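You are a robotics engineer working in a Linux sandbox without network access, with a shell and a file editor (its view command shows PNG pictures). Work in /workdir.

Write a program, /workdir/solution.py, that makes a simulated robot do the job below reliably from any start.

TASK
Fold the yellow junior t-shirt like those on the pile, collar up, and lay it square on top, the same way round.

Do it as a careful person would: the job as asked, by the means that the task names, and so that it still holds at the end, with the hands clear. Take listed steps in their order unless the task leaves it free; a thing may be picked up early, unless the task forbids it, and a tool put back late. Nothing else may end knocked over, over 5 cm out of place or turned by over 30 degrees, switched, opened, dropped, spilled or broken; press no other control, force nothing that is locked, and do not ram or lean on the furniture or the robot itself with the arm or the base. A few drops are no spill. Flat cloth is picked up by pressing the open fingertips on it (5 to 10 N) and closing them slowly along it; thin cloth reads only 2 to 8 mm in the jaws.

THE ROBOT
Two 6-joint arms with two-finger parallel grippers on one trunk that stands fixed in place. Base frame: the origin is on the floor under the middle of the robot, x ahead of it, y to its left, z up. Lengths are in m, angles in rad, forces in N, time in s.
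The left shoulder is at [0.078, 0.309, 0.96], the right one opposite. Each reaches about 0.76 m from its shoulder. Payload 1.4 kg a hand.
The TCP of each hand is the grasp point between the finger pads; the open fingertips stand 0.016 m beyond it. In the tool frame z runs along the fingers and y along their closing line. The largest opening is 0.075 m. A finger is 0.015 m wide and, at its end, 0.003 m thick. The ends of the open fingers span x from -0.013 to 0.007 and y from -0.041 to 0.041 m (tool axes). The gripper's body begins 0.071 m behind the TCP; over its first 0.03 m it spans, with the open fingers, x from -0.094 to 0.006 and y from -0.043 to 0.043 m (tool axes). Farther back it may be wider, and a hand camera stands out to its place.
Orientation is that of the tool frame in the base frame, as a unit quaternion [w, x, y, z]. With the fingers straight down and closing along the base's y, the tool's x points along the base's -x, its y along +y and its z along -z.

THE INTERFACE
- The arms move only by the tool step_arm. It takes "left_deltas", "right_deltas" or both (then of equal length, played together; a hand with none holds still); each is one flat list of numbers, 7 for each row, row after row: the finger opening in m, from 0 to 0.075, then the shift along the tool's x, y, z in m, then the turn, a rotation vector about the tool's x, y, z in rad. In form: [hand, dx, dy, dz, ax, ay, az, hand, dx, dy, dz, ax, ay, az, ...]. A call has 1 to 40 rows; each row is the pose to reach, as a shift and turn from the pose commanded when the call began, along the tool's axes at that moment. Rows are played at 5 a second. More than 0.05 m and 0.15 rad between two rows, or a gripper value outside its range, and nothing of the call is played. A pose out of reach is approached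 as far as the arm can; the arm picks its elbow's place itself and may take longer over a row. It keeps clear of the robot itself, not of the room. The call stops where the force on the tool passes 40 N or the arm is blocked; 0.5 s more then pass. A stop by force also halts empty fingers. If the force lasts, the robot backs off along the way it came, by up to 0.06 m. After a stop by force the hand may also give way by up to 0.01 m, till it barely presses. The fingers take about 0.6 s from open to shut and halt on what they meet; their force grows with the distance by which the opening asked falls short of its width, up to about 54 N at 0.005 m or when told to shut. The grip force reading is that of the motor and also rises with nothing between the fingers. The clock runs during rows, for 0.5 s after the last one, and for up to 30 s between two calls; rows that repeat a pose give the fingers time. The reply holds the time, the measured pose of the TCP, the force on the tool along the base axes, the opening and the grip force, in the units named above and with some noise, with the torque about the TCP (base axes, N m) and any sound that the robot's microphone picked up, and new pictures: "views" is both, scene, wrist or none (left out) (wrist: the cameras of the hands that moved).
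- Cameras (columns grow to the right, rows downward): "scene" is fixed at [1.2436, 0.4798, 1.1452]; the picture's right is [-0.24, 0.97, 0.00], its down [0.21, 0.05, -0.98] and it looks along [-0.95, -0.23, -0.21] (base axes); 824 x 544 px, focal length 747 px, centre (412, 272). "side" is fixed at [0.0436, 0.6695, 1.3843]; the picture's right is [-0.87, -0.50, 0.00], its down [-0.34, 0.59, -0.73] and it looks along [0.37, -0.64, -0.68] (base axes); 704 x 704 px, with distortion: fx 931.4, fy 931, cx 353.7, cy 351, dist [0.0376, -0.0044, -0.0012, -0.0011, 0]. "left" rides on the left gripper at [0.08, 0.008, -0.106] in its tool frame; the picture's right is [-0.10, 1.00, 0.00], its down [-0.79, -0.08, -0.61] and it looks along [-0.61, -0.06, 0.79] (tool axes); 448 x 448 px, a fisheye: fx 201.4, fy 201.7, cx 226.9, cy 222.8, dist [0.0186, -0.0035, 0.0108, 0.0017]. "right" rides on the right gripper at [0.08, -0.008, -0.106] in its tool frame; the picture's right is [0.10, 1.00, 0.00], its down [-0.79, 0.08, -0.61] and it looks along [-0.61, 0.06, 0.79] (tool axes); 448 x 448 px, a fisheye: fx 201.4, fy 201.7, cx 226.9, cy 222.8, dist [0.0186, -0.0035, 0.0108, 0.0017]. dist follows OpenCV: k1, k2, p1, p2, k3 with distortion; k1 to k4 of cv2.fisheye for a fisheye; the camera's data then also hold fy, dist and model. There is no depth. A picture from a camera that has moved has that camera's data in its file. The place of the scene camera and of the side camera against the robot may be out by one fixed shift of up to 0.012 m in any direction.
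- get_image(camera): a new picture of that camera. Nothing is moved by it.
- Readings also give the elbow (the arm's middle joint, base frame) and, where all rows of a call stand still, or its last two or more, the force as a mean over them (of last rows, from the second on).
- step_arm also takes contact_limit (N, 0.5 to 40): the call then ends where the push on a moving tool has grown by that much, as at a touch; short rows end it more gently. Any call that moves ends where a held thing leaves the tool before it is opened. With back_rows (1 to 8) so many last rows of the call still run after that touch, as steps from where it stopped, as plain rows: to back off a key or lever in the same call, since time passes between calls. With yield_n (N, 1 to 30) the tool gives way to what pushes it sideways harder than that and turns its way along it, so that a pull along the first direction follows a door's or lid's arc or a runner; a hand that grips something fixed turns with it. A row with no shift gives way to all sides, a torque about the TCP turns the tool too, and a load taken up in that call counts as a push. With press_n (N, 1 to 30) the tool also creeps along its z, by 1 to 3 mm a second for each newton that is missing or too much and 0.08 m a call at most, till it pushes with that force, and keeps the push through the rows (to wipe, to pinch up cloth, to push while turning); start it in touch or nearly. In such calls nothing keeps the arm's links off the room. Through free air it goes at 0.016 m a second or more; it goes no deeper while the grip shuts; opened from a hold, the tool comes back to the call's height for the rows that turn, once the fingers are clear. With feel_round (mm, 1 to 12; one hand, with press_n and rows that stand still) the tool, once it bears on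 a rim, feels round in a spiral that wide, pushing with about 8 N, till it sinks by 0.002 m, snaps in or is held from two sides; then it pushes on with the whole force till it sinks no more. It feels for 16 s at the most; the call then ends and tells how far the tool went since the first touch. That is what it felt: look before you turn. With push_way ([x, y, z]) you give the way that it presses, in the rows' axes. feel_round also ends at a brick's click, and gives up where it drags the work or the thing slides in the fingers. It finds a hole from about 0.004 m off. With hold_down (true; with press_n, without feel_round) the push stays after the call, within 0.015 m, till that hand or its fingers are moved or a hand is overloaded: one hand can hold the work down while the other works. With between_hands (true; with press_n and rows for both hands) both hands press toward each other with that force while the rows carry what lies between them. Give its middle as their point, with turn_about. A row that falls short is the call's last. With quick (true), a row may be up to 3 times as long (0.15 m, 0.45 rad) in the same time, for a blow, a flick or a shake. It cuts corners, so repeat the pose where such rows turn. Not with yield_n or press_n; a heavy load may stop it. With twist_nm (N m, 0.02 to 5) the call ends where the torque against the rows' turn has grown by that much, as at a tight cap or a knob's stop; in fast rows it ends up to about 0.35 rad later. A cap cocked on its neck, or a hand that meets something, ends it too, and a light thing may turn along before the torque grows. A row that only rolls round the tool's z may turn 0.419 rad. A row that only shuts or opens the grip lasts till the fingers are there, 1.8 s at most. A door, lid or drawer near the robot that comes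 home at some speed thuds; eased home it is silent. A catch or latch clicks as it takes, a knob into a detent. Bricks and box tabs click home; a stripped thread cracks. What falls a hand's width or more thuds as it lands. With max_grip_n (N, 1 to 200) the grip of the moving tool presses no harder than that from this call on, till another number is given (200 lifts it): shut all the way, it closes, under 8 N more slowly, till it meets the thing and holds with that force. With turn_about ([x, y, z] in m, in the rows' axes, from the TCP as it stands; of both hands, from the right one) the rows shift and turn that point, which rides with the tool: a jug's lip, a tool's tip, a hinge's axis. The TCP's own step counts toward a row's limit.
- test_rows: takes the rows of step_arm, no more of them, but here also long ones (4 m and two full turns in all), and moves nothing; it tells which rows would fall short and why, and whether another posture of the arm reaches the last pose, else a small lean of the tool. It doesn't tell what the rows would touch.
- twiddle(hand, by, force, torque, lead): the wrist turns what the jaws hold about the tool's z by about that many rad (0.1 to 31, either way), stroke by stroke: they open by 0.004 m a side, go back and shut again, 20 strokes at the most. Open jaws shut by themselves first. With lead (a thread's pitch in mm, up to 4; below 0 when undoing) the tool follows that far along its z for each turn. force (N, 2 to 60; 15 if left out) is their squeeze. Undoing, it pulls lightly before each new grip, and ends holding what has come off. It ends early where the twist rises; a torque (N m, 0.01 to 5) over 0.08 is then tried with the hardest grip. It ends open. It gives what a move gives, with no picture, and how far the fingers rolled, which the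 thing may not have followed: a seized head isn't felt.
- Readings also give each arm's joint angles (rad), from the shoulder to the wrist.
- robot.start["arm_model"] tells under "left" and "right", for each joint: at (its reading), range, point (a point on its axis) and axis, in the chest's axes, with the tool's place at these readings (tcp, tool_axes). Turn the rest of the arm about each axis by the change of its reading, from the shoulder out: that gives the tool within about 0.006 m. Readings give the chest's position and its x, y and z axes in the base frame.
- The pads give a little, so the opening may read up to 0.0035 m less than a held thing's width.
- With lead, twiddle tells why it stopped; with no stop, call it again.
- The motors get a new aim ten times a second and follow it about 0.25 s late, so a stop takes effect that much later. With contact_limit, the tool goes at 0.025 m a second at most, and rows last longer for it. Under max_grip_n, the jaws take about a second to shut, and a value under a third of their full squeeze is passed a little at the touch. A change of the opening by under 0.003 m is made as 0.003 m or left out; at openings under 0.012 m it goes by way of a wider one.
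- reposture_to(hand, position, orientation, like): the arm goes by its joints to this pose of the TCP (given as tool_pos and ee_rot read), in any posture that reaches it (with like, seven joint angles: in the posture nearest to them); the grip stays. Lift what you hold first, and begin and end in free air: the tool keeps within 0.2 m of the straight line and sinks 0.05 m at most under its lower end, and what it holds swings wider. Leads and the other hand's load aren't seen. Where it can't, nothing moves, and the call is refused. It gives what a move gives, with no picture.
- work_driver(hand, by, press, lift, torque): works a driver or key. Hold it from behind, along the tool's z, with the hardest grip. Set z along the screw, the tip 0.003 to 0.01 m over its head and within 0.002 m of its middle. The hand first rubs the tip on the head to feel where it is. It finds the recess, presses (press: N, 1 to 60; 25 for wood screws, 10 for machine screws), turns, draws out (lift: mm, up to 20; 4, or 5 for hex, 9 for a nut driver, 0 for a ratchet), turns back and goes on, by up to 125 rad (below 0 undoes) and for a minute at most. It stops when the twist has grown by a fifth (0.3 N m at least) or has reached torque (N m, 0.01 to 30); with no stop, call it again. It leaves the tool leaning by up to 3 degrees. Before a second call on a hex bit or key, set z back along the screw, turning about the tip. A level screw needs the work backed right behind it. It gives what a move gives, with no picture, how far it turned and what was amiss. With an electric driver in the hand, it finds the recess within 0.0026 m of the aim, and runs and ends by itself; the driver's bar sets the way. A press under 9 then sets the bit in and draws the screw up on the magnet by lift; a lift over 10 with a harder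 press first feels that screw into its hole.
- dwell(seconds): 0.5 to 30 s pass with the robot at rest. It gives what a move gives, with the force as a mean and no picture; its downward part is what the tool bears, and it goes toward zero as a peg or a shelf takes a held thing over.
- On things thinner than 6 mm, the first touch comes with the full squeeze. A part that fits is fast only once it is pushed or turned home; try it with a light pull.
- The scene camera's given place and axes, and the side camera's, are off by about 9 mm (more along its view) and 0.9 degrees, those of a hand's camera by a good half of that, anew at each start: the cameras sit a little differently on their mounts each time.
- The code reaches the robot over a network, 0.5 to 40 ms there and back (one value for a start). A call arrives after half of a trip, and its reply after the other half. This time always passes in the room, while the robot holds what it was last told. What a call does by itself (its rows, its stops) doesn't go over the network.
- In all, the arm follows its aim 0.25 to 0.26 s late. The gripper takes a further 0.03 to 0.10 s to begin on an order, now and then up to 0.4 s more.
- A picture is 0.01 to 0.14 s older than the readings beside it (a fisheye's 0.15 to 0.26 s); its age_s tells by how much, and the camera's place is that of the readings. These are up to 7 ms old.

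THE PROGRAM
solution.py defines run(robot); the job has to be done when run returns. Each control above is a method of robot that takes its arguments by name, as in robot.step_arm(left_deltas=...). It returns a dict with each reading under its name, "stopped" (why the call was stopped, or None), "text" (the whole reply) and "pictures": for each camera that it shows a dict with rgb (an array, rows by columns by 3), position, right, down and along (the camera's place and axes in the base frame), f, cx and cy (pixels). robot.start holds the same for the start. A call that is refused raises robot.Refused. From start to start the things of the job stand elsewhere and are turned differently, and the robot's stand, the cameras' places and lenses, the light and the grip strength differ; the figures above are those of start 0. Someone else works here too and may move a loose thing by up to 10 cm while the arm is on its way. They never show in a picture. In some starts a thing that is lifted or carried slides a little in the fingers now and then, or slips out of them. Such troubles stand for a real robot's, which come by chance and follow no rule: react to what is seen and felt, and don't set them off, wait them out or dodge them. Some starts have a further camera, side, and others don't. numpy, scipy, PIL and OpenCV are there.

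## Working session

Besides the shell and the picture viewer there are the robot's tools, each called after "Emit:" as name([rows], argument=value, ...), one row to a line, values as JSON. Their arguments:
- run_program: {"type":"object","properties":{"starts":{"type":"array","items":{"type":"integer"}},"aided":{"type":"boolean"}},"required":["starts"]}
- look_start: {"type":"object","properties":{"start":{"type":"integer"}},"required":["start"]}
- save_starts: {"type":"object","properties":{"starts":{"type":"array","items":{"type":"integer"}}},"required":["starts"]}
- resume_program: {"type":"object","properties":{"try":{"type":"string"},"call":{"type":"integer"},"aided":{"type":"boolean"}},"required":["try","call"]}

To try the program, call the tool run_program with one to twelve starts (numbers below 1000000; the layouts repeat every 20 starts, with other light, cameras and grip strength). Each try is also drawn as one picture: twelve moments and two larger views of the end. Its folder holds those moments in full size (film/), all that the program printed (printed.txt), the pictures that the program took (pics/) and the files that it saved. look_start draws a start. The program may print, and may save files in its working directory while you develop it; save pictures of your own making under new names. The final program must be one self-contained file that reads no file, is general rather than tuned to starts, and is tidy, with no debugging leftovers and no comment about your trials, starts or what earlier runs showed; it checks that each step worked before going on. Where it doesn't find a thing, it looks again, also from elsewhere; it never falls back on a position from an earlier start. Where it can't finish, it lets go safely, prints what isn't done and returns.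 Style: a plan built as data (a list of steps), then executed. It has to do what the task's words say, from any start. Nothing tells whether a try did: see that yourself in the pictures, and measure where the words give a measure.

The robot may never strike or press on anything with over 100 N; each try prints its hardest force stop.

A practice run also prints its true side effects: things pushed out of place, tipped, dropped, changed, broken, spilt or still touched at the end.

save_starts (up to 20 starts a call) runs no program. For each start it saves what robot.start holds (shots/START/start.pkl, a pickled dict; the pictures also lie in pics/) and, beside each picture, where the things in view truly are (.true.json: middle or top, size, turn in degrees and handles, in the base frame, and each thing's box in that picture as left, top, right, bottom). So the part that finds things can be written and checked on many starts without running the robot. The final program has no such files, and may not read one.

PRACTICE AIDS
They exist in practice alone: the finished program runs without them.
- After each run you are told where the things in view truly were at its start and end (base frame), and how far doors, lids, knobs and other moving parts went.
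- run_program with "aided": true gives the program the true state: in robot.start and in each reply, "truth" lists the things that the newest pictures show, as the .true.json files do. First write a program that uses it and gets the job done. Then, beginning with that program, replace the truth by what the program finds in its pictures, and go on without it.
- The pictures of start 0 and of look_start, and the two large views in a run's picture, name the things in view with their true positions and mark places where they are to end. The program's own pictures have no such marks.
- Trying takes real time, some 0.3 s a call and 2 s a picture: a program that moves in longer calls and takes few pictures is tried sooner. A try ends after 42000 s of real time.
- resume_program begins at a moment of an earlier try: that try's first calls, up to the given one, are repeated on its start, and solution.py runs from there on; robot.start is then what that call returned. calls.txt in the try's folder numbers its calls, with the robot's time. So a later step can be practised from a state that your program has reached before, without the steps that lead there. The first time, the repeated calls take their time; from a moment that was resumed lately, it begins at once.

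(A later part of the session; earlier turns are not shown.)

```bash
cd /workdir; cat src/f_site.py; sed -n 420,570p solution.py
```

```text
# ---------------------------------------------------------------- where the shirt is laid

# A way of laying down what hangs from both hands, which stand abreast, from a place on that level. The room that it
# takes is given as half widths at distances ahead; the cloth needs the table from so far ahead, and is next taken so far ahead.
Laying = namedtuple("Laying", "width lean level path distances half_widths borne grip", defaults=[None] * 4)
# A stop on its path. Distance ahead, height and the fingers' forward tilt are for both hands, or for the left and the right;
# swung is the share of a sideways swing of both hands that holds there.
Stop = namedtuple("Stop", "ahead height tilt aside swung", defaults=(0, 0, 0))

BY_SLEEVES = Laying(0.42, 10, TABLE, [(-0.04, 0.44), (-0.08, 0.34), (0.19, 0.07), (0.23, 0.035)],
                    (0, 0.3), (0.2, 0.2), -0.02, 0.02)
BY_HEM = Laying(0.31, 10, TABLE, [(0.25, 0.47), (0.4, 0.44), (0.38, 0.38), (0.03, 0.05), (0, 0.02)],
                (0, 0.4), (0.22, 0.22), 0.08, 0.19)
IN_HALF = Laying(0.28, 10, TABLE, [(0.12, 0.3), (0.175, 0.26), (0.145, 0.205), (0.1, 0.168), (0, 0.135, 10),
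                                   (-0.085, 0.045, 20), (-0.11, 0.02, 22)], (-0.155, 0.05, 0.14), (0.18, 0.22, 0.11))
DRAWN_ON = 0.014  # how far from the table's edge a fold is drawn that was laid over it
BY_SIDE = Laying(0.16, (28, 23), TABLE, [(-0.09, 0.05), (-0.02, 0.2), (0.02, 0.39)])
ON_PILE = Laying(0.169, (28, 22), PILE_TOP, [
    (-0.05, 0.345, (45, 15), 0.005, 1), (-0.05, (0.275, 0.265), (45, 15), 0.005, 1), (-0.011, (0.225, 0.218), (50, 20), 0.005, 1),
    ((0.071, 0.081), (0.195, 0.192), (50, 40), 0.005, 1), ((0.133, 0.181), (0.166, 0.172), 50, 0.005, 1),
    ((0.095, 0.12), 0.135, 50, 0.003, 1), ((0.037, 0.042), 0.1, 52, 0, 0.7), (-0.025, 0.07, 55, 0, 0.35), (-0.066, 0.035, 55)])


def waypoints(laying, place, swing=0):
    path = []
    for stop in (Stop(*entry) for entry in laying.path):
        lean = laying.lean + stop.swung * swing * np.array([1, -1])
        path.append({})
        for hand, ahead, height, tilt in zip(HANDS, *(np.broadcast_to(value, 2) for value in stop[:3])):
            middle = at(place.middle, laying.level) + turn(2, place.heading) @ [ahead, stop.aside, height]
            path[-1][hand] = abreast(middle, place.heading, laying.width, rad(lean), rad(tilt))[hand]
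    return path


def crosswise(place):
    """The same place, facing the shirt's right side."""
    return Place(place.middle, place.heading - np.pi / 2)


def side_grip(place):
    """The hands on the left fold line of the shirt folded in half."""
    return abreast(at(place.middle + FOLD_LINE * unit(place.heading + np.pi / 2), TABLE), place.heading - np.pi / 2,
                   0.152, rad([28, 26]))


def way_onto_pile(motion, site, lean):
    """The folded end curls unless the right hand is swung well back from its lean at the pinch; reach may allow less.
    Hands that sweep across the robot's front lay the cloth short of their aim, and further to its right."""
    across = np.interp(wrap(site.heading), rad([-18, 8]), [1, 0])
    site = site._replace(middle=site.middle + (0.007 + 0.006 * across) * unit(site.heading + np.pi / 2))
    stops = [(np.minimum(ahead, (0.94 + 0.06 * across) * np.array(ahead)), *rest) for ahead, *rest in ON_PILE.path]
    paths = [waypoints(ON_PILE._replace(path=stops), site, 40 - lean - less) for less in (0, 14, 28)]
    costs = [sum(motion.choose(path[k], straight=True)[1] for k in (0, 2, 4)) for path in paths]
    return paths[np.argmin(np.add(costs, [0, 1.4, 2.8]))]


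def strain(motion, path, grip=None):
    """How hard it is for the arms to go along a path and to pinch with given poses."""
    costs = np.array([motion.choose(poses)[1] for poses in path])
    total = 0.04 * costs.sum() + np.maximum(0, costs - 3.2).sum() + costs[-1]
    if grip:
        joints, cost = motion.choose(grip, level=12)
        twists = [motion.arms[hand].pose(q).frame[:, 1] @ grip[hand].frame[:, 0] for hand, q in joints.items()]
        total += 2 * cost + 30 * np.square(twists).sum()
    return total


def places(xs, ys, headings):
    x, y, heading = combinations(xs, ys, rad(headings))
    return Place(np.column_stack([x, y, 0 * x]), heading)


def overlap(laying, site, pile, margin=0.02):
    """How far the room that a laying takes at a site reaches into the pile's; either may be many places."""
    ahead, aside, _ = np.moveaxis((pile_points(pile) - site.middle[..., None, :]) @ turn(2, site.heading), -1, 0)
    inside = np.min([ahead - laying.distances[0], laying.distances[-1] - ahead,
                     np.interp(ahead, laying.distances, laying.half_widths) - abs(aside)], 0)
    return np.maximum(0, inside.max(-1) + margin)


def clear_of(pile, laying, site):
    """The site, moved ahead as far as the pile's true place calls for."""
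    sites = Place(site.middle + np.outer(np.arange(0, 0.061, 0.01), unit(site.heading)), np.full(7, site.heading))
    return select(sites, overlap(laying, sites, pile).argmin())


def cheapest(choices, costs, further):
    """The choice whose cost, with its further cost, is the least, and that sum."""
    total, best = np.inf, 0
    for i in np.argsort(costs):
        if costs[i] < total:
            total, best = min((total, best), (costs[i] + further(select(choices, i)), i))
    return select(choices, best), total


def spreading_site(motion, table, piles, laying):
    """Where the shirt's near end is best laid, and the cost of that."""
    sites = places(np.arange(0.28, 0.56, 0.03), np.arange(-0.2, 0.33, 0.04), np.arange(-15, 61, 15))
    costs = 30 * np.maximum(0, -table.depth(rectangle(sites, laying.borne, laying.grip + 0.15, 0.19)).min(1))
    costs += sum(40 * overlap(laying, sites, pile) for pile in piles)
    costs += 3 * abs(sites.middle[:, 0] + laying.grip - 0.36) + 4 * (sites.middle[:, 1] - 0.08) ** 2 + 0.6 * sites.heading ** 2

    def effort(site):
        path = waypoints(laying, site)
        return strain(motion, [path[1], path[-1]],
                      abreast(at(site.middle + laying.grip * unit(site.heading), TABLE), site.heading, 0.28, rad(10)))

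    return cheapest(sites, costs, effort)


def unborne(table, site):
    """How far the shirt folded in half, but for its sides, lies out over the table's edge."""
    return np.maximum(0, -table.depth(rectangle(site, -0.118, 0, FOLD_LINE)).min(-1))


def folding_sites(motion, table, way_out, way_back):
    """Places for the shirt folded in half and for the pile beside it, where both arms work best."""
    halves = places(np.arange(0.41, 0.59, 0.025), np.arange(-0.08, 0.26, 0.02), [45, 55, 65, 75])
    overhang = np.maximum(0, -table.depth(rectangle(halves, -0.1, 0.2, 0.14)).min(1))
    shifts = unborne(table, halves) + DRAWN_ON * (unborne(table, halves) > 0)
    drawn = halves._replace(middle=halves.middle + shifts[:, None] * unit(halves.heading))
    half_costs = 30 * overhang + 60 * shifts + 7 * (halves.heading - rad(52)) ** 2
    half_costs[(overhang > 0.04) | (shifts > 0.05)] = np.inf
    for i in np.nonzero(np.isfinite(half_costs))[0]:
        site = select(halves, i)
        path = waypoints(IN_HALF._replace(width=0.315), site)[:1] + [waypoints(IN_HALF, site)[k] for k in (1, -1)]
        half_costs[i] += strain(motion, path, side_grip(select(drawn, i)))
    piles = places([0.385, *np.arange(0.4, 0.62, 0.03)], np.arange(-0.36, 0.37, 0.02), [50, 60, 70, 80, 90, 100])
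    pile_costs = (way_out.or_dragged(piles) + way_back.remaining(piles)) / 2 + 3 * (piles.middle[:, 1] > 0)
    pile_costs[table.depth(piles.middle) < 0.09] = np.inf
    pile_costs += [(half_costs + 80 * overlap(IN_HALF, drawn, pile)).min() for pile in map(Place._make, zip(*piles))]

    def effort(pile):
        middle, heading = crosswise(pile)
        path = waypoints(ON_PILE, Place(middle + turn(2, heading) @ [0.006, -0.016, 0], heading))  # with reach to spare
        return sum(motion.choose(path[k], straight=True)[1] for k in (0, 4, -1))

    pile, _ = cheapest(piles, pile_costs, effort)
    return select(halves, (half_costs + 80 * overlap(IN_HALF, drawn, pile)).argmin()), pile


def waiting_site(motion, table, way_out, half_site, pile_site):
    """Where the pile has to wait while the shirt is spread; None if it leaves room enough where it is."""
    def cramped(pile):
        return spreading_site(motion, table, [pile], BY_SLEEVES)[1] + spreading_site(motion, table, [pile, pile_site], BY_HEM)[1] > 5

    if not cramped(way_out.goal):
        return None
    if not cramped(pile_site):
        return pile_site
    piles = places(np.arange(0.36, 0.7, 0.02), np.arange(-0.66, 0.67, 0.02), np.arange(-30, 181, 15))
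    overshot = piles._replace(middle=piles.middle + 0.02 * unit(bearing(piles.middle)))
    costs = way_out.or_dragged(piles) + Pusher(motion.arms, table, pile_site, Pusher.BARE).remaining(overshot)
    costs += 40 * overlap(IN_HALF, half_site, piles)
    for laying in (BY_SLEEVES, BY_HEM):
        costs += 40 * overlap(laying, spreading_site(motion, table, [], laying)[0], piles, 0.05)
    return select(piles, costs.argmin())
        """Feel for the table, then go through these poses and forces, just clear of it."""
        self.jaws[hand] = 0.002
        self.hover({hand: select(poses, 0)})
        tip, frame = select(poses, [0, 0])
        self.sweep(hand, Pose(tip + np.outer([0.05, 0.013], UP), frame), np.zeros((2, 3)), 0.08)
        level = self.sink(hand) - tip[0, 2]
        poses = Pose(poses.tip + (self.CLEAR + (level if -0.008 < level < 0.016 else 0)) * UP, poses.frame)
        self.sweep(hand, poses, forces, 0.06, 0.7)
        self.rise([hand])

    def drag(self, hand, spot, way, distance, force, jaws=0.002):
        """Press the fingertips on what lies at a pose, and draw them along in short steps, ever harder till they move."""
        self.jaws[hand] = jaws
        self.hover({hand: spot})
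        self.touch({hand: spot})
        arm, start, gone, pull = self.arms[hand], self.tip(hand), -0.01, 0.0
        while gone < distance - 0.008 and pull < 17:
            aim = arm.pressing(arm.solve(start + (gone + 0.01) * way, spot.frame)[0], pull * way - force * UP)
            self.follow({hand: np.array([self.aimed(hand), aim])}, 0.08)
            before, gone = gone, (self.tip(hand) - start) @ way
            pull += gone - before < 0.006
        self.ease([hand])
        self.rise([hand])

    def ease(self, hands, **options):
        """Stop pressing, and stay where the fingertips are."""
        self.follow({hand: np.array([self.aimed(hand), self.reached(hand)]) for hand in hands}, 0.1, **options)

    def shift(self, shifts, speed=0.15, **options):
        """Move hands by a vector each, without turning them."""
        poses = {hand: self.pose(hand) for hand in shifts}
        self.carry([{hand: Pose(tip + shifts[hand], frame) for hand, (tip, frame) in poses.items()}],
                   speed, **options)

    def glide(self, joints, **options):
        """Go through free air by the joints, on a route that keeps the arms apart and off the work."""
        start = {hand: self.aimed(hand) for hand in HANDS}
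        goal = {**start, **joints}
        parked = {hand: arm.parked for hand, arm in self.arms.items()}
        detours = [[], [{**start, "left": goal["left"]}], [{**start, "right": goal["right"]}],
                   [{**start, "left": parked["left"]}, {**goal, "left": parked["left"]}],
                   [{**start, "right": parked["right"]}, {**goal, "right": parked["right"]}], [parked]]
        routes = []
        for detour in detours:
            stops = [start, *detour, goal]
            paths = {hand: np.vstack([np.linspace(a[hand], b[hand], 30) for a, b in zip(stops, stops[1:])])
                     for hand in HANDS}
            routes.append((self.hazard(paths), len(routes), paths))
            if routes[-1][0] < 0.002:
                break
        paths = min(routes)[2]
        self.follow({hand: q for hand, q in paths.items() if hand in joints or np.ptp(q, axis=0).any()},
                    0.22, **options)
        for hand in joints:
            if length(self.lag(hand)) > self.ASTRAY:
                self.aim_anew(hand)
                raise Setback("a hand did not follow its aim")

    def hazard(self, paths):
        """By how much a route comes too near the other arm, the robot's beam or the work."""
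        def worse(values, enough):
            return max(0, min(enough, values[0], values[-1]) - values.min())

        total = worse(gap(*(self.arms[hand].balls(paths[hand]) for hand in HANDS)), self.GAP)
        for hand, q in paths.items():
            tip, frame = self.arms[hand].pose(q)
            total += worse(tip[:, 2], TRAVEL - 0.03) + worse(self.arms[hand].freedom(q, 1, tip, frame), 0.05)
        return total

    def hover(self, spots):
        """Go to above these poses; a hand with none goes out of the way."""
        options = self.parking()
        for hand, (tip, frame) in spots.items():
            options[hand] = self.options(hand, Pose(at(tip, max(TRAVEL - 0.01, tip[2] + 0.05)), frame), 0)
        self.glide(self.pick(options)[0])

    def rise(self, hands):
        self.shift({hand: max(0.02, TRAVEL - self.pose(hand).tip[2]) * UP for hand in hands}, 0.12)

    def touch(self, spots):
        """Lower the fingertips till they meet what lies at these poses; gives how they trailed in the air."""
        self.carry([{hand: Pose(tip + 0.03 * UP, frame) for hand, (tip, frame) in spots.items()}], 0.12, hold=1)
        lags = {hand: self.lag(hand) for hand in spots}
        free = dict(spots)
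        for height in np.arange(0.002, -0.035, -0.008):
            self.follow({hand: np.array([self.aimed(hand), self.arms[hand].solve(tip - lags[hand] + height * UP, frame)[0]])
                         for hand, (tip, frame) in free.items()}, 0.06)
            free = {hand: spot for hand, spot in free.items() if (self.lag(hand) - lags[hand])[2] < 0.004}
            if not free:
                return lags
        raise Setback("the fingertips met nothing")

    def levelled(self, spots, pile):
        """Poses near these, clear of the pile, in which both fingertips of each hand are on one level, and their cost."""
        options, twists = self.parking(), rad([0, -20, 20, -40, 40])
        for hand, (tip, frame) in spots.items():
            q, costs = zip(*(self.options(hand, Pose(tip, turn(2, twist) @ frame), 12) for twist in twists))
            q, costs = np.concatenate(q), (costs + 1.5 * twists[:, None] ** 2).ravel()
            frames = self.arms[hand].pose(q).frame
            overhang = frames[..., 2] @ frame[:, 0]  # the fingers' wide backs would catch cloth
            corners = tip + Arm.CORNERS @ frames.transpose(0, 2, 1)
            bump = np.minimum(pile.depth(corners) + 0.04, PILE_TOP + 0.035 - corners[..., 2]).max(1)
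            options[hand] = q, costs + 5 * np.maximum(0, overhang - 0.35) + 150 * np.maximum(0, bump)
        joints, cost = self.pick(options)
        return {hand: self.arms[hand].pose(joints[hand]) for hand in spots}, cost

    def pinch(self, spots, jaws, force=9.0):
        """Press the open fingertips on the cloth at these poses and close them along it."""
        self.jaws.update(dict.fromkeys(spots, jaws))
        self.hover(spots)
        lags = self.touch(spots)
        rows = {}
        for hand, (tip, frame) in spots.items():
            arm = self.arms[hand]
            tip = at(tip, min(self.height(hand), tip[2] + 0.008)) - lags[hand] * [1, 1, 0.5]
            aim = arm.pressing(arm.solve(tip, frame)[0], -force * UP)
            rows[hand] = [(self.aimed(hand) + aim) / 2] + [aim - [0, 0.0004 * row, 0, 0, 0, 0] for row in range(9)]
        self.play(rows, [jaws] * 4 + [0] * 6, max_grip_n=40)

    def pat(self, point, pile):
        """Press lightly on a point on the pile, with the hand that reaches it best."""
        spots, _ = min((self.levelled({hand: Pose(point, downward(bearing(point - arm.base)))}, pile)
                        for hand, arm in self.arms.items()), key=lambda choice: choice[1])
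        self.jaws.update(dict.fromkeys(spots, 0.03))
        self.hover(spots)
        self.carry([spots], 0.06, hold=5)
        self.rise(spots)

    def tension(self):
        """By how much the cloth between the hands holds them back."""
        across = self.pose("left").tip - self.pose("right").tip
        return (self.lag("right") - self.lag("left")) @ across / length(across)

    def let_go(self, hands, jaws=0.03):
        """Open the fingers, draw them back out of the cloth and rise."""
        self.play({hand: [self.aimed(hand)] * 3 for hand in hands}, jaws)
        self.shift({hand: -0.05 * self.pose(hand).frame[:, 2] for hand in hands}, 0.1)
        self.rise(hands)


# ---------------------------------------------------------------- the hand cameras

class Lens:
    """A hand camera: its fisheye and where it rides on the hand."""

    JAWS = 0.015  # pictures are taken at this opening
    # The outline of the own gripper in the picture.
    GRIPPER = np.array([[200, 187], [250, 187], [264, 214], [305, 258], [318, 295], [345, 315], [347, 358],
                        [305, 380], [310, 448], [150, 448], [155, 382], [116, 358], [114, 318], [140, 292],
                        [150, 258], [188, 215]])
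```

```bash
cd /workdir; cat dev/tops.py; ls runs/130_start600/pics | grep png | tr '\n' ' ' | fold -w 200; echo; ls -d runs/*start*[02468]0 | tail -20; for d in runs/12[4-9]_start*[02468]0; do echo $d $(ls $d/pics 2>/dev/null | wc -l); done
```

```text
#!/usr/bin/env python3
"""tops.py size rundir x y R n,n,...: top views (x up, y left) of the hand pictures"""
import sys,os,glob
from main import *
import geo
def view(f):
    c=geo.load(f); v=View.__new__(View); v.rgb=c['rgb']; v.position=np.array(c['position'])
    v.lens=Lens(c,Pose(np.zeros(3),np.eye(3))); v.axes=v.lens.mount.frame; v.clear=v.lens.clear>0; v.yellow,v.red,v.green=v.colours(); return v
x,y,R=map(float,sys.argv[3:6]); n=500; a=np.linspace(R,-R,n); g=np.stack(np.meshgrid(a+x,a+y,[TABLE],indexing='ij'),-1)[:,:,0]; ims=[]
for k in sys.argv[6].split(','):
    V=[view(f) for f in glob.glob(f'/workdir/runs/{sys.argv[2]}/pics/{k}*.png')]
    v=max(V,key=lambda v:v.sample(v.clear,g)[100:-100,100:-100].mean()); im=v.sample(v.rgb,g).astype('u1')
    cv2.putText(im,k,(5,18),0,.6,(255,255,255),2); ims.append(im)
geo.sheet(ims,4,'/workdir/v/s.png',int(sys.argv[1]))
000_left.png 000_right.png 000_scene.png 000_side.png 001_left.png 001_right.png 002_left.png 002_right.png 004_left.png 004_right.png 005_left.png 005_right.png 007_left.png 007_right.png 008_left.pn
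g 008_right.png 010_left.png 010_right.png 011_left.png 011_right.png 013_left.png 013_right.png 014_left.png 014_right.png 016_left.png 016_right.png 017_left.png 017_right.png 036_left.png 036_right
.png 055_left.png 055_right.png 072_left.png 072_right.png 089_left.png 089_right.png 106_left.png 106_right.png 123_left.png 123_right.png 139_left.png 139_right.png 156_left.png 156_right.png 172_le
ft.png 172_right.png 188_left.png 188_right.png 205_left.png 205_right.png 206_left.png 206_right.png 207_left.png 207_right.png 235_left.png 235_right.png 236_left.png 236_right.png 249_left.png 249_
right.png 251_left.png 251_right.png 252_left.png 252_right.png 265_left.png 265_right.png 266_left.png 266_right.png 282_left.png 282_right.png 283_left.png 283_right.png 285_left.png 285_right.png 2
86_left.png 286_right.png 287_left.png 287_right.png 302_left.png 302_right.png 317_left.png 317_right.png 332_left.png 332_right.png 346_left.png 346_right.png 361_left.png 361_right.png 376_left.png
 376_right.png 390_left.png 390_right.png 391_left.png 391_right.png 392_left.png 392_right.png 393_left.png 393_right.png 395_left.png 395_right.png 397_left.png 397_right.png 398_left.png 398_right.
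png 399_left.png 399_right.png 414_left.png 414_right.png 428_left.png 428_right.png 443_left.png 443_right.png 457_left.png 457_right.png 458_left.png 458_right.png 460_left.png 460_right.png 471_lef
t.png 471_right.png 472_left.png 472_right.png 484_left.png 484_right.png 485_left.png 485_right.png 486_left.png 486_right.png 498_left.png 498_right.png 499_left.png 499_right.png 514_left.png 514_r
ight.png 515_left.png 515_right.png 516_left.png 516_right.png 517_left.png 517_right.png 518_left.png 518_right.png 533_left.png 533_right.png 547_left.png 547_right.png 562_left.png 562_right.png 57
6_left.png 576_right.png 590_left.png 590_right.png 605_left.png 605_right.png 606_left.png 606_right.png 607_left.png 607_right.png 608_left.png 608_right.png 609_left.png 609_right.png 611_left.png 
611_right.png 612_left.png 612_right.png 613_left.png 613_right.png 628_left.png 628_right.png 635_left.png 635_right.png 636_left.png 636_right.png 637_left.png 637_right.png 652_left.png 652_right.p
ng 666_left.png 666_right.png 680_left.png 680_right.png 681_left.png 681_right.png 682_left.png 682_right.png 693_left.png 693_right.png 694_left.png 694_right.png 704_left.png 704_right.png 705_left
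.png 705_right.png 716_left.png 716_right.png 717_left.png 717_right.png 727_left.png 727_right.png 742_left.png 742_right.png 757_left.png 757_right.png 771_left.png 771_right.png 785_left.png 785_ri
ght.png 800_left.png 800_right.png 815_left.png 815_right.png 
runs/098_start240
runs/098_start260
runs/098_start280
runs/107_start240
runs/107_start280
runs/108_start260
runs/109_start260
runs/109_start300
runs/110_start320
runs/111_start420
runs/111_start440
runs/111_start460
runs/124_start400
runs/125_start340
runs/127_start360
runs/128_start380
runs/129_start500
runs/129_start520
runs/129_start540
runs/130_start600
runs/124_start400 0
runs/125_start340 0
runs/127_start360 0
runs/128_start380 276
runs/129_start500 410
runs/129_start520 258
runs/129_start540 246
```

```bash
cd /workdir; grep -v "stroke\|drag \|pushed\|true pile" runs/129_start500/printed.txt | cut -c1-260 | head -120
```

```text
Could not fold its sides under and lay it on the pile: the shirt is not folded in half
Could not open the shirt out: a hand got too little cloth or too much
The shirt lies folded on the pile.
```

```bash
cd /workdir; ls runs/129_start500 | head -30; cat runs/129_start500/log*.txt | grep -v "stroke\|drag \|pushed" | cut -c1-300 | head -120; rm -f v/s.png; cd dev; python3 tops.py 480 130_start600 .5 .05 .36 252,265,266,282,285,286,392,393,485,498,499,515,516,517,608,609
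```

```text
calls.txt
ck_drawn_275.4_0.476_-0.421.pkl
ck_hang13_763.7_0.289_0.081.pkl
ck_hang15_805.7_0.579_0.104.pkl
ck_hang17_852.4_0.536_-0.022.pkl
ck_hang22_1123.9_0.323_0.235.pkl
ck_hang3_301.5_0.296_0.076.pkl
ck_hang5_342.7_0.576_0.109.pkl
ck_hang7_387.3_0.538_-0.022.pkl
ck_heap_254.7_0.333_0.320.pkl
ck_heap_711.2_0.502_-0.021.pkl
ck_heap_741.1_0.501_-0.024.pkl
ck_hem_325.3_0.450_0.194.pkl
ck_hem_787.3_0.447_0.194.pkl
ck_laid_1144.8_0.359_0.276.pkl
ck_laid_1191.3_0.357_0.275.pkl
ck_laid_1221.2_0.359_0.276.pkl
ck_print_1096.5_0.502_-0.100.pkl
ck_print_370.2_0.449_0.144.pkl
ck_print_402.4_0.505_-0.136.pkl
ck_print_427.8_0.515_-0.056.pkl
ck_print_594.5_0.524_-0.117.pkl
ck_print_833.2_0.448_0.145.pkl
ck_print_867.9_0.502_-0.137.pkl
ck_print_897.2_0.518_-0.056.pkl
ck_print_922.1_0.513_-0.119.pkl
film
film.png
log.txt
pics
>> survey
  [1] step_arm t=2.4 real=4 rows=9 stop=None l:[0.41, 0.143, 0.983] F[-4, 1, -2] g0.0144 r:[0.411, -0.146, 0.984] F[-5, -2, -2] g0.0154
  [2] step_arm t=6.2 real=4 rows=15 stop=None l:[0.492, 0.26, 0.985] F[5, -2, 2] g0.0144 r:[0.492, -0.261, 0.984] F[6, 2, 2] g0.0154
  [3] step_arm t=9.8 real=4 rows=14 stop=None l:[0.544, 0.242, 1.074] F[4, -1, 2] g0.0144 r:[0.546, -0.243, 1.073] F[4, 0, 1] g0.0154
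  [4] step_arm t=13.1 real=4 rows=13 stop=None l:[0.584, 0.201, 0.959] F[-5, 1, -1] g0.0144 r:[0.584, -0.2, 0.966] F[0, 0, 1] g0.0154
  [5] step_arm t=17.2 real=4 rows=17 stop=None l:[0.326, 0.21, 0.938] F[5, 0, 0] g0.0144 r:[0.326, -0.209, 0.938] F[3, 0, 1] g0.0154
  [6] step_arm t=22.6 real=5 rows=23 stop=None l:[0.415, 0.352, 0.983] F[-4, -1, -2] g0.0144 r:[0.415, -0.352, 0.983] F[-2, 1, -1] g0.0154
  [7] step_arm t=26.4 real=3 rows=15 stop=None l:[0.409, 0.413, 1.002] F[-5, 0, -3] g0.0144 r:[0.41, -0.412, 1.002] F[-2, 0, -1] g0.0154
  [8] step_arm t=32.9 real=5 rows=19 stop=None l:[0.486, 0.087, 0.938] F[-3, 2, -1] g0.0144 r:[0.365, -0.42, 0.972] F[4, -1, 1] g0.0154
  [9] step_arm t=37.7 real=4 rows=21 stop=None l:[0.364, 0.426, 0.964] F[4, 1, 1] g0.0144 r:[0.474, 0.183, 0.966] F[-4, -6, -1] g0.0154
   sites Place(middle=array([0.56, 0.  , 0.  ]), heading=np.float64(0.7853981633974483)) Place(middle=array([0.385, 0.34 , 0.   ]), heading=np.float64(1.7453292519943295)) Place(middle=array([0.36, 0.66, 0.  ]), heading=np.float64(0.5235987755982988))
>> room_to_spread
  [10] step_arm t=69.8 real=22 rows=21 stop=None l:[0.484, 0.086, 0.94] F[-5, 3, -1] g0.0144 r:[0.365, -0.422, 0.972] F[4, -2, 1] g0.0154
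  [11] step_arm t=74.2 real=5 rows=19 stop=None l:[0.416, 0.385, 1.035] F[2, -1, 1] g0.0144 r:[0.315, 0.204, 1.078] F[-1, -2, 0] g0.0154
  [12] step_arm t=80.0 real=5 rows=25 stop=None l:[0.323, 0.422, 1.055] F[3, 0, 1] g0.0144 r:[0.349, 0.228, 1.075] F[3, 6, 2] g0.0154
  [13] step_arm t=94.1 real=8 rows=21 stop=None l:[0.407, 0.078, 0.914] F[-1, 0, 2] g0.0012 r:[0.366, -0.42, 0.975] F[6, -2, 2] g0.0154
  [14] step_arm t=96.0 real=2 rows=7 stop=None l:[0.405, 0.078, 0.813] F[0, 0, 1] g0.0012
  [15] step_arm t=97.1 real=1 rows=3 stop=None l:[0.406, 0.077, 0.776] F[1, 0, 1] g0.0012
  [16] step_arm t=97.9 real=0 rows=1 stop=None l:[0.406, 0.078, 0.771] F[0, 0, 3] g0.0012
    sink 0.0054
  [17] step_arm t=98.6 real=1 rows=1 stop=None l:[0.405, 0.077, 0.764] F[-1, 1, 1] g0.0012
    sink 0.0071
  [18] step_arm t=99.3 real=1 rows=1 stop=None l:[0.405, 0.078, 0.76] F[-2, 0, 4] g0.0012
    sink 0.0043
  [19] step_arm t=100.1 real=1 rows=1 stop=None l:[0.405, 0.078, 0.759] F[-4, 2, 7] g0.0012
    sink 0.0003
    level -0.0047
  [20] step_arm t=101.0 real=1 rows=2 stop=None l:[0.404, 0.078, 0.761] F[1, 0, -3] g0.0012
  [21] step_arm t=102.2 real=1 rows=3 stop=None l:[0.422, 0.099, 0.762] F[2, -3, -2] g0.0012
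  [22] step_arm t=103.7 real=3 rows=5 stop=None l:[0.427, 0.152, 0.764] F[0, -1, -4] g0.001
  [23] step_arm t=105.0 real=3 rows=4 stop=None l:[0.438, 0.187, 0.762] F[3, -2, -2] g0.0012
  [24] step_arm t=106.4 real=3 rows=4 stop=None l:[0.463, 0.22, 0.768] F[-2, -2, 0] g0.001
  [25] step_arm t=107.7 real=4 rows=4 stop=None l:[0.492, 0.249, 0.766] F[-2, 0, 1] g0.001
  [26] step_arm t=109.1 real=11 rows=4 stop=None l:[0.465, 0.248, 0.76] F[3, -1, -5] g0.0012
    how {'z': [-2, 0, 1, -1, 5, 3], 'al': [0, 3, 4, -1, 1, 2], 'lead': 5, 'tilt': 14, 'lean': -21, 'cam': 22, 'end': [499, 244]}
  [27] step_arm t=111.1 real=12 rows=7 stop=None l:[0.46, 0.247, 0.911] F[-1, 0, -3] g0.0012
  [28] step_arm t=112.8 real=3 rows=6 stop=None l:[0.605, 0.175, 0.951] F[-5, 2, -1] g0.0151 r:[0.365, -0.42, 0.974] F[2, -1, 1] g0.0154
  pile (0.628 0.215 7) true (0.626 0.214 7) (0.620 0.214 8) (0.624 0.209 8)
  [29] step_arm t=116.3 real=2 rows=14 stop=None l:[0.365, 0.421, 0.966] F[6, 2, 1] g0.0151 r:[0.578, 0.076, 0.91] F[-10, -6, -1] g0.0029
  [30] step_arm t=118.2 real=1 rows=7 stop=None r:[0.581, 0.08, 0.81] F[0, -1, 0] g0.0029
  [31] step_arm t=119.4 real=1 rows=3 stop=None r:[0.58, 0.079, 0.769] F[-5, -3, 1] g0.0029
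  [32] step_arm t=120.1 real=1 rows=1 stop=None r:[0.58, 0.079, 0.764] F[-4, -2, 1] g0.0029
    sink 0.0051
  [33] step_arm t=120.8 real=1 rows=1 stop=None r:[0.582, 0.08, 0.762] F[-3, -1, 1] g0.0029
    sink 0.0016
    level 0.0030
  [34] step_arm t=122.0 real=1 rows=3 stop=None r:[0.581, 0.079, 0.764] F[5, 3, -2] g0.0029
  [35] step_arm t=123.3 real=2 rows=4 stop=None r:[0.579, 0.105, 0.77] F[-8, -6, 3] g0.0029
  [36] step_arm t=124.2 real=2 rows=2 stop=None r:[0.571, 0.122, 0.772] F[2, 0, 0] g0.0029
  [37] step_arm t=125.2 real=2 rows=2 stop=None r:[0.566, 0.123, 0.764] F[4, 2, 0] g0.0026
  [38] step_arm t=126.1 real=3 rows=2 stop=None r:[0.563, 0.126, 0.764] F[-7, -6, 1] g0.0026
  [39] step_arm t=127.2 real=2 rows=3 stop=None r:[0.561, 0.132, 0.765] F[8, 5, -3] g0.0026
  [40] step_arm t=128.6 real=1 rows=4 stop=None r:[0.562, 0.108, 0.762] F[0, 2, -1] g0.0026
    how {'z': [-1, 4, 6, -2, -2, -1], 'al': [0, 1, 9, 3, 0, -1], 'lead': 5, 'tilt': 21, 'lean': -32, 'cam': 32, 'end': [570, 130]}
  [41] step_arm t=130.5 real=2 rows=7 stop=None r:[0.56, 0.102, 0.901] F[-1, 0, -2] g0.0029
  [42] step_arm t=134.3 real=4 rows=16 stop=None l:[0.616, 0.195, 1.003] F[-5, 1, -2] g0.0151 r:[0.366, -0.421, 0.974] F[4, -1, 1] g0.0149
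  pile (0.631 0.236 -3) true (0.628 0.235 -3) (0.623 0.234 -2) (0.626 0.228 -2)
  [43] step_arm t=135.7 real=1 rows=3 stop=None l:[0.622, 0.103, 0.916] F[1, -1, 2] g0.0022 r:[0.366, -0.421, 0.974] F[4, 0, 1] g0.0149
  [44] step_arm t=137.6 real=2 rows=7 stop=None l:[0.626, 0.102, 0.811] F[-9, 5, 0] g0.0022
  [45] step_arm t=138.7 real=1 rows=3 stop=None l:[0.625, 0.102, 0.773] F[-6, 2, 3] g0.0022
  [46] step_arm t=139.5 real=1 rows=1 stop=None l:[0.624, 0.102, 0.764] F[-1, 1, 2] g0.0022
    sink 0.0090
  [47] step_arm t=140.2 real=1 rows=1 stop=None l:[0.626, 0.102, 0.762] F[0, -1, 1] g0.0022
    sink 0.0027
    level 0.0020
  [48] step_arm t=141.3 real=1 rows=3 stop=None l:[0.624, 0.103, 0.763] F[1, -1, -1] g0.0022
  [49] step_arm t=142.5 real=1 rows=3 stop=None l:[0.623, 0.13, 0.765] F[8, -7, -2] g0.0022
  [50] step_arm t=143.8 real=4 rows=4 stop=None l:[0.638, 0.162, 0.768] F[3, -3, 0] g0.0022
  [51] step_arm t=144.8 real=2 rows=2 stop=None l:[0.636, 0.183, 0.761] F[6, -5, 0] g0.0022
  [52] step_arm t=145.9 real=3 rows=3 stop=None l:[0.64, 0.209, 0.766] F[-9, 2, 2] g0.0022
  [53] step_arm t=146.8 real=2 rows=2 stop=None l:[0.643, 0.232, 0.766] F[-8, 2, 1] g0.0022
  [54] step_arm t=148.2 real=2 rows=4 stop=None l:[0.647, 0.197, 0.764] F[-11, 5, 2] g0.0022
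    how {'z': [-2, 1, 3, -4, 1, 1], 'al': [0, 1, 6, 2, 3, 2], 'lead': 3, 'tilt': 14, 'lean': -31, 'cam': 5, 'end': [652, 236]}
  [55] step_arm t=150.1 real=1 rows=7 stop=None l:[0.642, 0.198, 0.905] F[-7, 3, -2] g0.0022
  [56] step_arm t=151.8 real=3 rows=6 stop=None l:[0.629, 0.303, 0.985] F[-1, 0, -2] g0.0151 r:[0.365, -0.421, 0.974] F[2, -1, 0] g0.0149
  pile (0.621 0.339 13) true (0.618 0.335 13) (0.613 0.336 14) (0.617 0.332 14)
  [57] step_arm t=153.3 real=1 rows=4 stop=None l:[0.642, 0.21, 0.915] F[-8, 4, 1] g0.0024 r:[0.365, -0.421, 0.974] F[2, 0, 1] g0.0149
  [58] step_arm t=155.2 real=2 rows=7 stop=None l:[0.644, 0.208, 0.811] F[-1, 0, 0] g0.0024
  [59] step_arm t=156.4 real=1 rows=3 stop=None l:[0.644, 0.207, 0.773] F[1, -1, 1] g0.0024
  [60] step_arm t=157.1 real=1 rows=1 stop=None l:[0.643, 0.208, 0.766] F[1, 1, 1] g0.0024
    sink 0.0073
  [61] step_arm t=157.8 real=1 rows=1 stop=None l:[0.642, 0.208, 0.76] F[-1, -1, 3] g0.0024
    sink 0.0055
  [62] step_arm t=158.6 real=1 rows=1 stop=None l:[0.642, 0.209, 0.76] F[-3, 0, 4] g0.0024
    sink 0.0003
    level 0.0001
  [63] step_arm t=159.7 real=1 rows=3 stop=None l:[0.645, 0.209, 0.763] F[2, -1, -1] g0.0024
  [64] step_arm t=160.8 real=1 rows=3 stop=None l:[0.639, 0.234, 0.761] F[-1, 0, 0] g0.0024
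  [65] step_arm t=162.1 real=3 rows=3 stop=None l:[0.635, 0.265, 0.762] F[9, -4, -2] g0.0024
  [66] step_arm t=163.0 real=2 rows=2 stop=None l:[0.632, 0.282, 0.762] F[9, -3, -4] g0.0024
  [67] step_arm t=163.9 real=2 rows=2 stop=None l:[0.627, 0.3, 0.762] F[6, -3, -1] g0.0024
  [68] step_arm t=164.9 real=2 rows=2 stop=None l:[0.624, 0.322, 0.765] F[6, -2, -2] g0.0024
  [69] step_arm t=166.4 real=2 rows=5 stop=None l:[0.631, 0.291, 0.766] F[-6, 2, 1] g0.0024
    how {'z': [0, -2, -1, -1, -1, 2], 'al': [0, 0, 8, 3, 0, 1], 'lead': 3, 'tilt': 14, 'lean': -31, 'cam': 3, 'end': [634, 326]}
  [70] step_arm t=168.4 real=1 rows=7 stop=None l:[0.631, 0.292, 0.911] F[1, 1, 0] g0.0024
  [71] step_arm t=169.9 real=2 rows=5 stop=None l:[0.614, 0.35, 0.989] F[2, 0, 0] g0.0154 r:[0.365, -0.421, 0.974] F[2, -1, 1] g0.0149
  pile (0.595 0.426 20) true (0.593 0.423 20) (0.588 0.423 21) (0.592 0.420 21)
  [72] step_arm t=171.2 real=1 rows=3 stop=None l:[0.637, 0.302, 0.908] F[-10, 2, -1] g0.0026 r:[0.365, -0.421, 0.974] F[2, -1, 0] g0.0149
  [73] step_arm t=173.1 real=1 rows=7 stop=None l:[0.641, 0.302, 0.811] F[-9, 2, 2] g0.0026
  [74] step_arm t=174.3 real=1 rows=3 stop=None l:[0.64, 0.302, 0.772] F[-1, 0, 1] g0.0026
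  [75] step_arm t=175.0 real=0 rows=1 stop=None l:[0.64, 0.302, 0.768] F[1, -1, 1] g0.0026
    sink 0.0051
  [76] step_arm t=175.7 real=1 rows=1 stop=None l:[0.638, 0.303, 0.76] F[-2, 0, 2] g0.0026
    sink 0.0078
  [77] step_arm t=176.4 real=1 rows=1 stop=None l:[0.638, 0.303, 0.76] F[-4, 0, 4] g0.0026
    sink 0.0003
    level -0.0005
  [78] step_arm t=177.6 real=1 rows=3 stop=None l:[0.638, 0.302, 0.761] F[6, -1, -2] g0.0026
  [79] step_arm t=178.7 real=2 rows=3 stop=None l:[0.631, 0.328, 0.762] F[2, -1, 0] g0.0026
  [80] step_arm t=180.1 real=3 rows=4 stop=None l:[0.625, 0.358, 0.761] F[1, -1, -1] g0.0026
  [81] step_arm t=181.0 real=2 rows=2 stop=None l:[0.621, 0.376, 0.763] F[0, -1, -1] g0.0026
  [82] step_arm t=181.9 real=2 rows=2 stop=None l:[0.616, 0.395, 0.763] F[6, -2, -1] g0.0026
  [83] step_arm t=183.1 real=2 rows=3 stop=None l:[0.609, 0.415, 0.762] F[6, -1, -1] g0.0026
  [84] step_arm t=184.4 real=2 rows=4 stop=None l:[0.625, 0.385, 0.765] F[-7, 0, 2] g0.0026
    how {'z': [-1, -1, -1, 0, 0, -1], 'al': [0, 1, 7, 3, 1, 0], 'lead': 3, 'tilt': 14, 'lean': -31, 'cam': 3, 'end': [618, 420]}
  [85] step_arm t=186.3 real=1 rows=7 stop=None l:[0.624, 0.386, 0.908] F[-5, 1, -2] g0.0026
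  [86] step_arm t=188.1 real=3 rows=6 stop=None l:[0.56, 0.436, 0.932] F[8, 1, 2] g0.0146 r:[0.364, -0.42, 0.975] F[2, 0, 0] g0.0149
  pile (0.554 0.506 33) true (0.552 0.501 33) (0.556 0.496 34) (0.561 0.493 35)
  [87] step_arm t=189.6 real=1 rows=4 stop=None l:[0.623, 0.398, 0.911] F[-8, 0, 0] g0.0012 r:[0.364, -0.421, 0.975] F[2, 0, 1] g0.0149
  [88] step_arm t=191.5 real=1 rows=7 stop=None l:[0.626, 0.398, 0.81] F[-7, 2, 0] g0.0012
```

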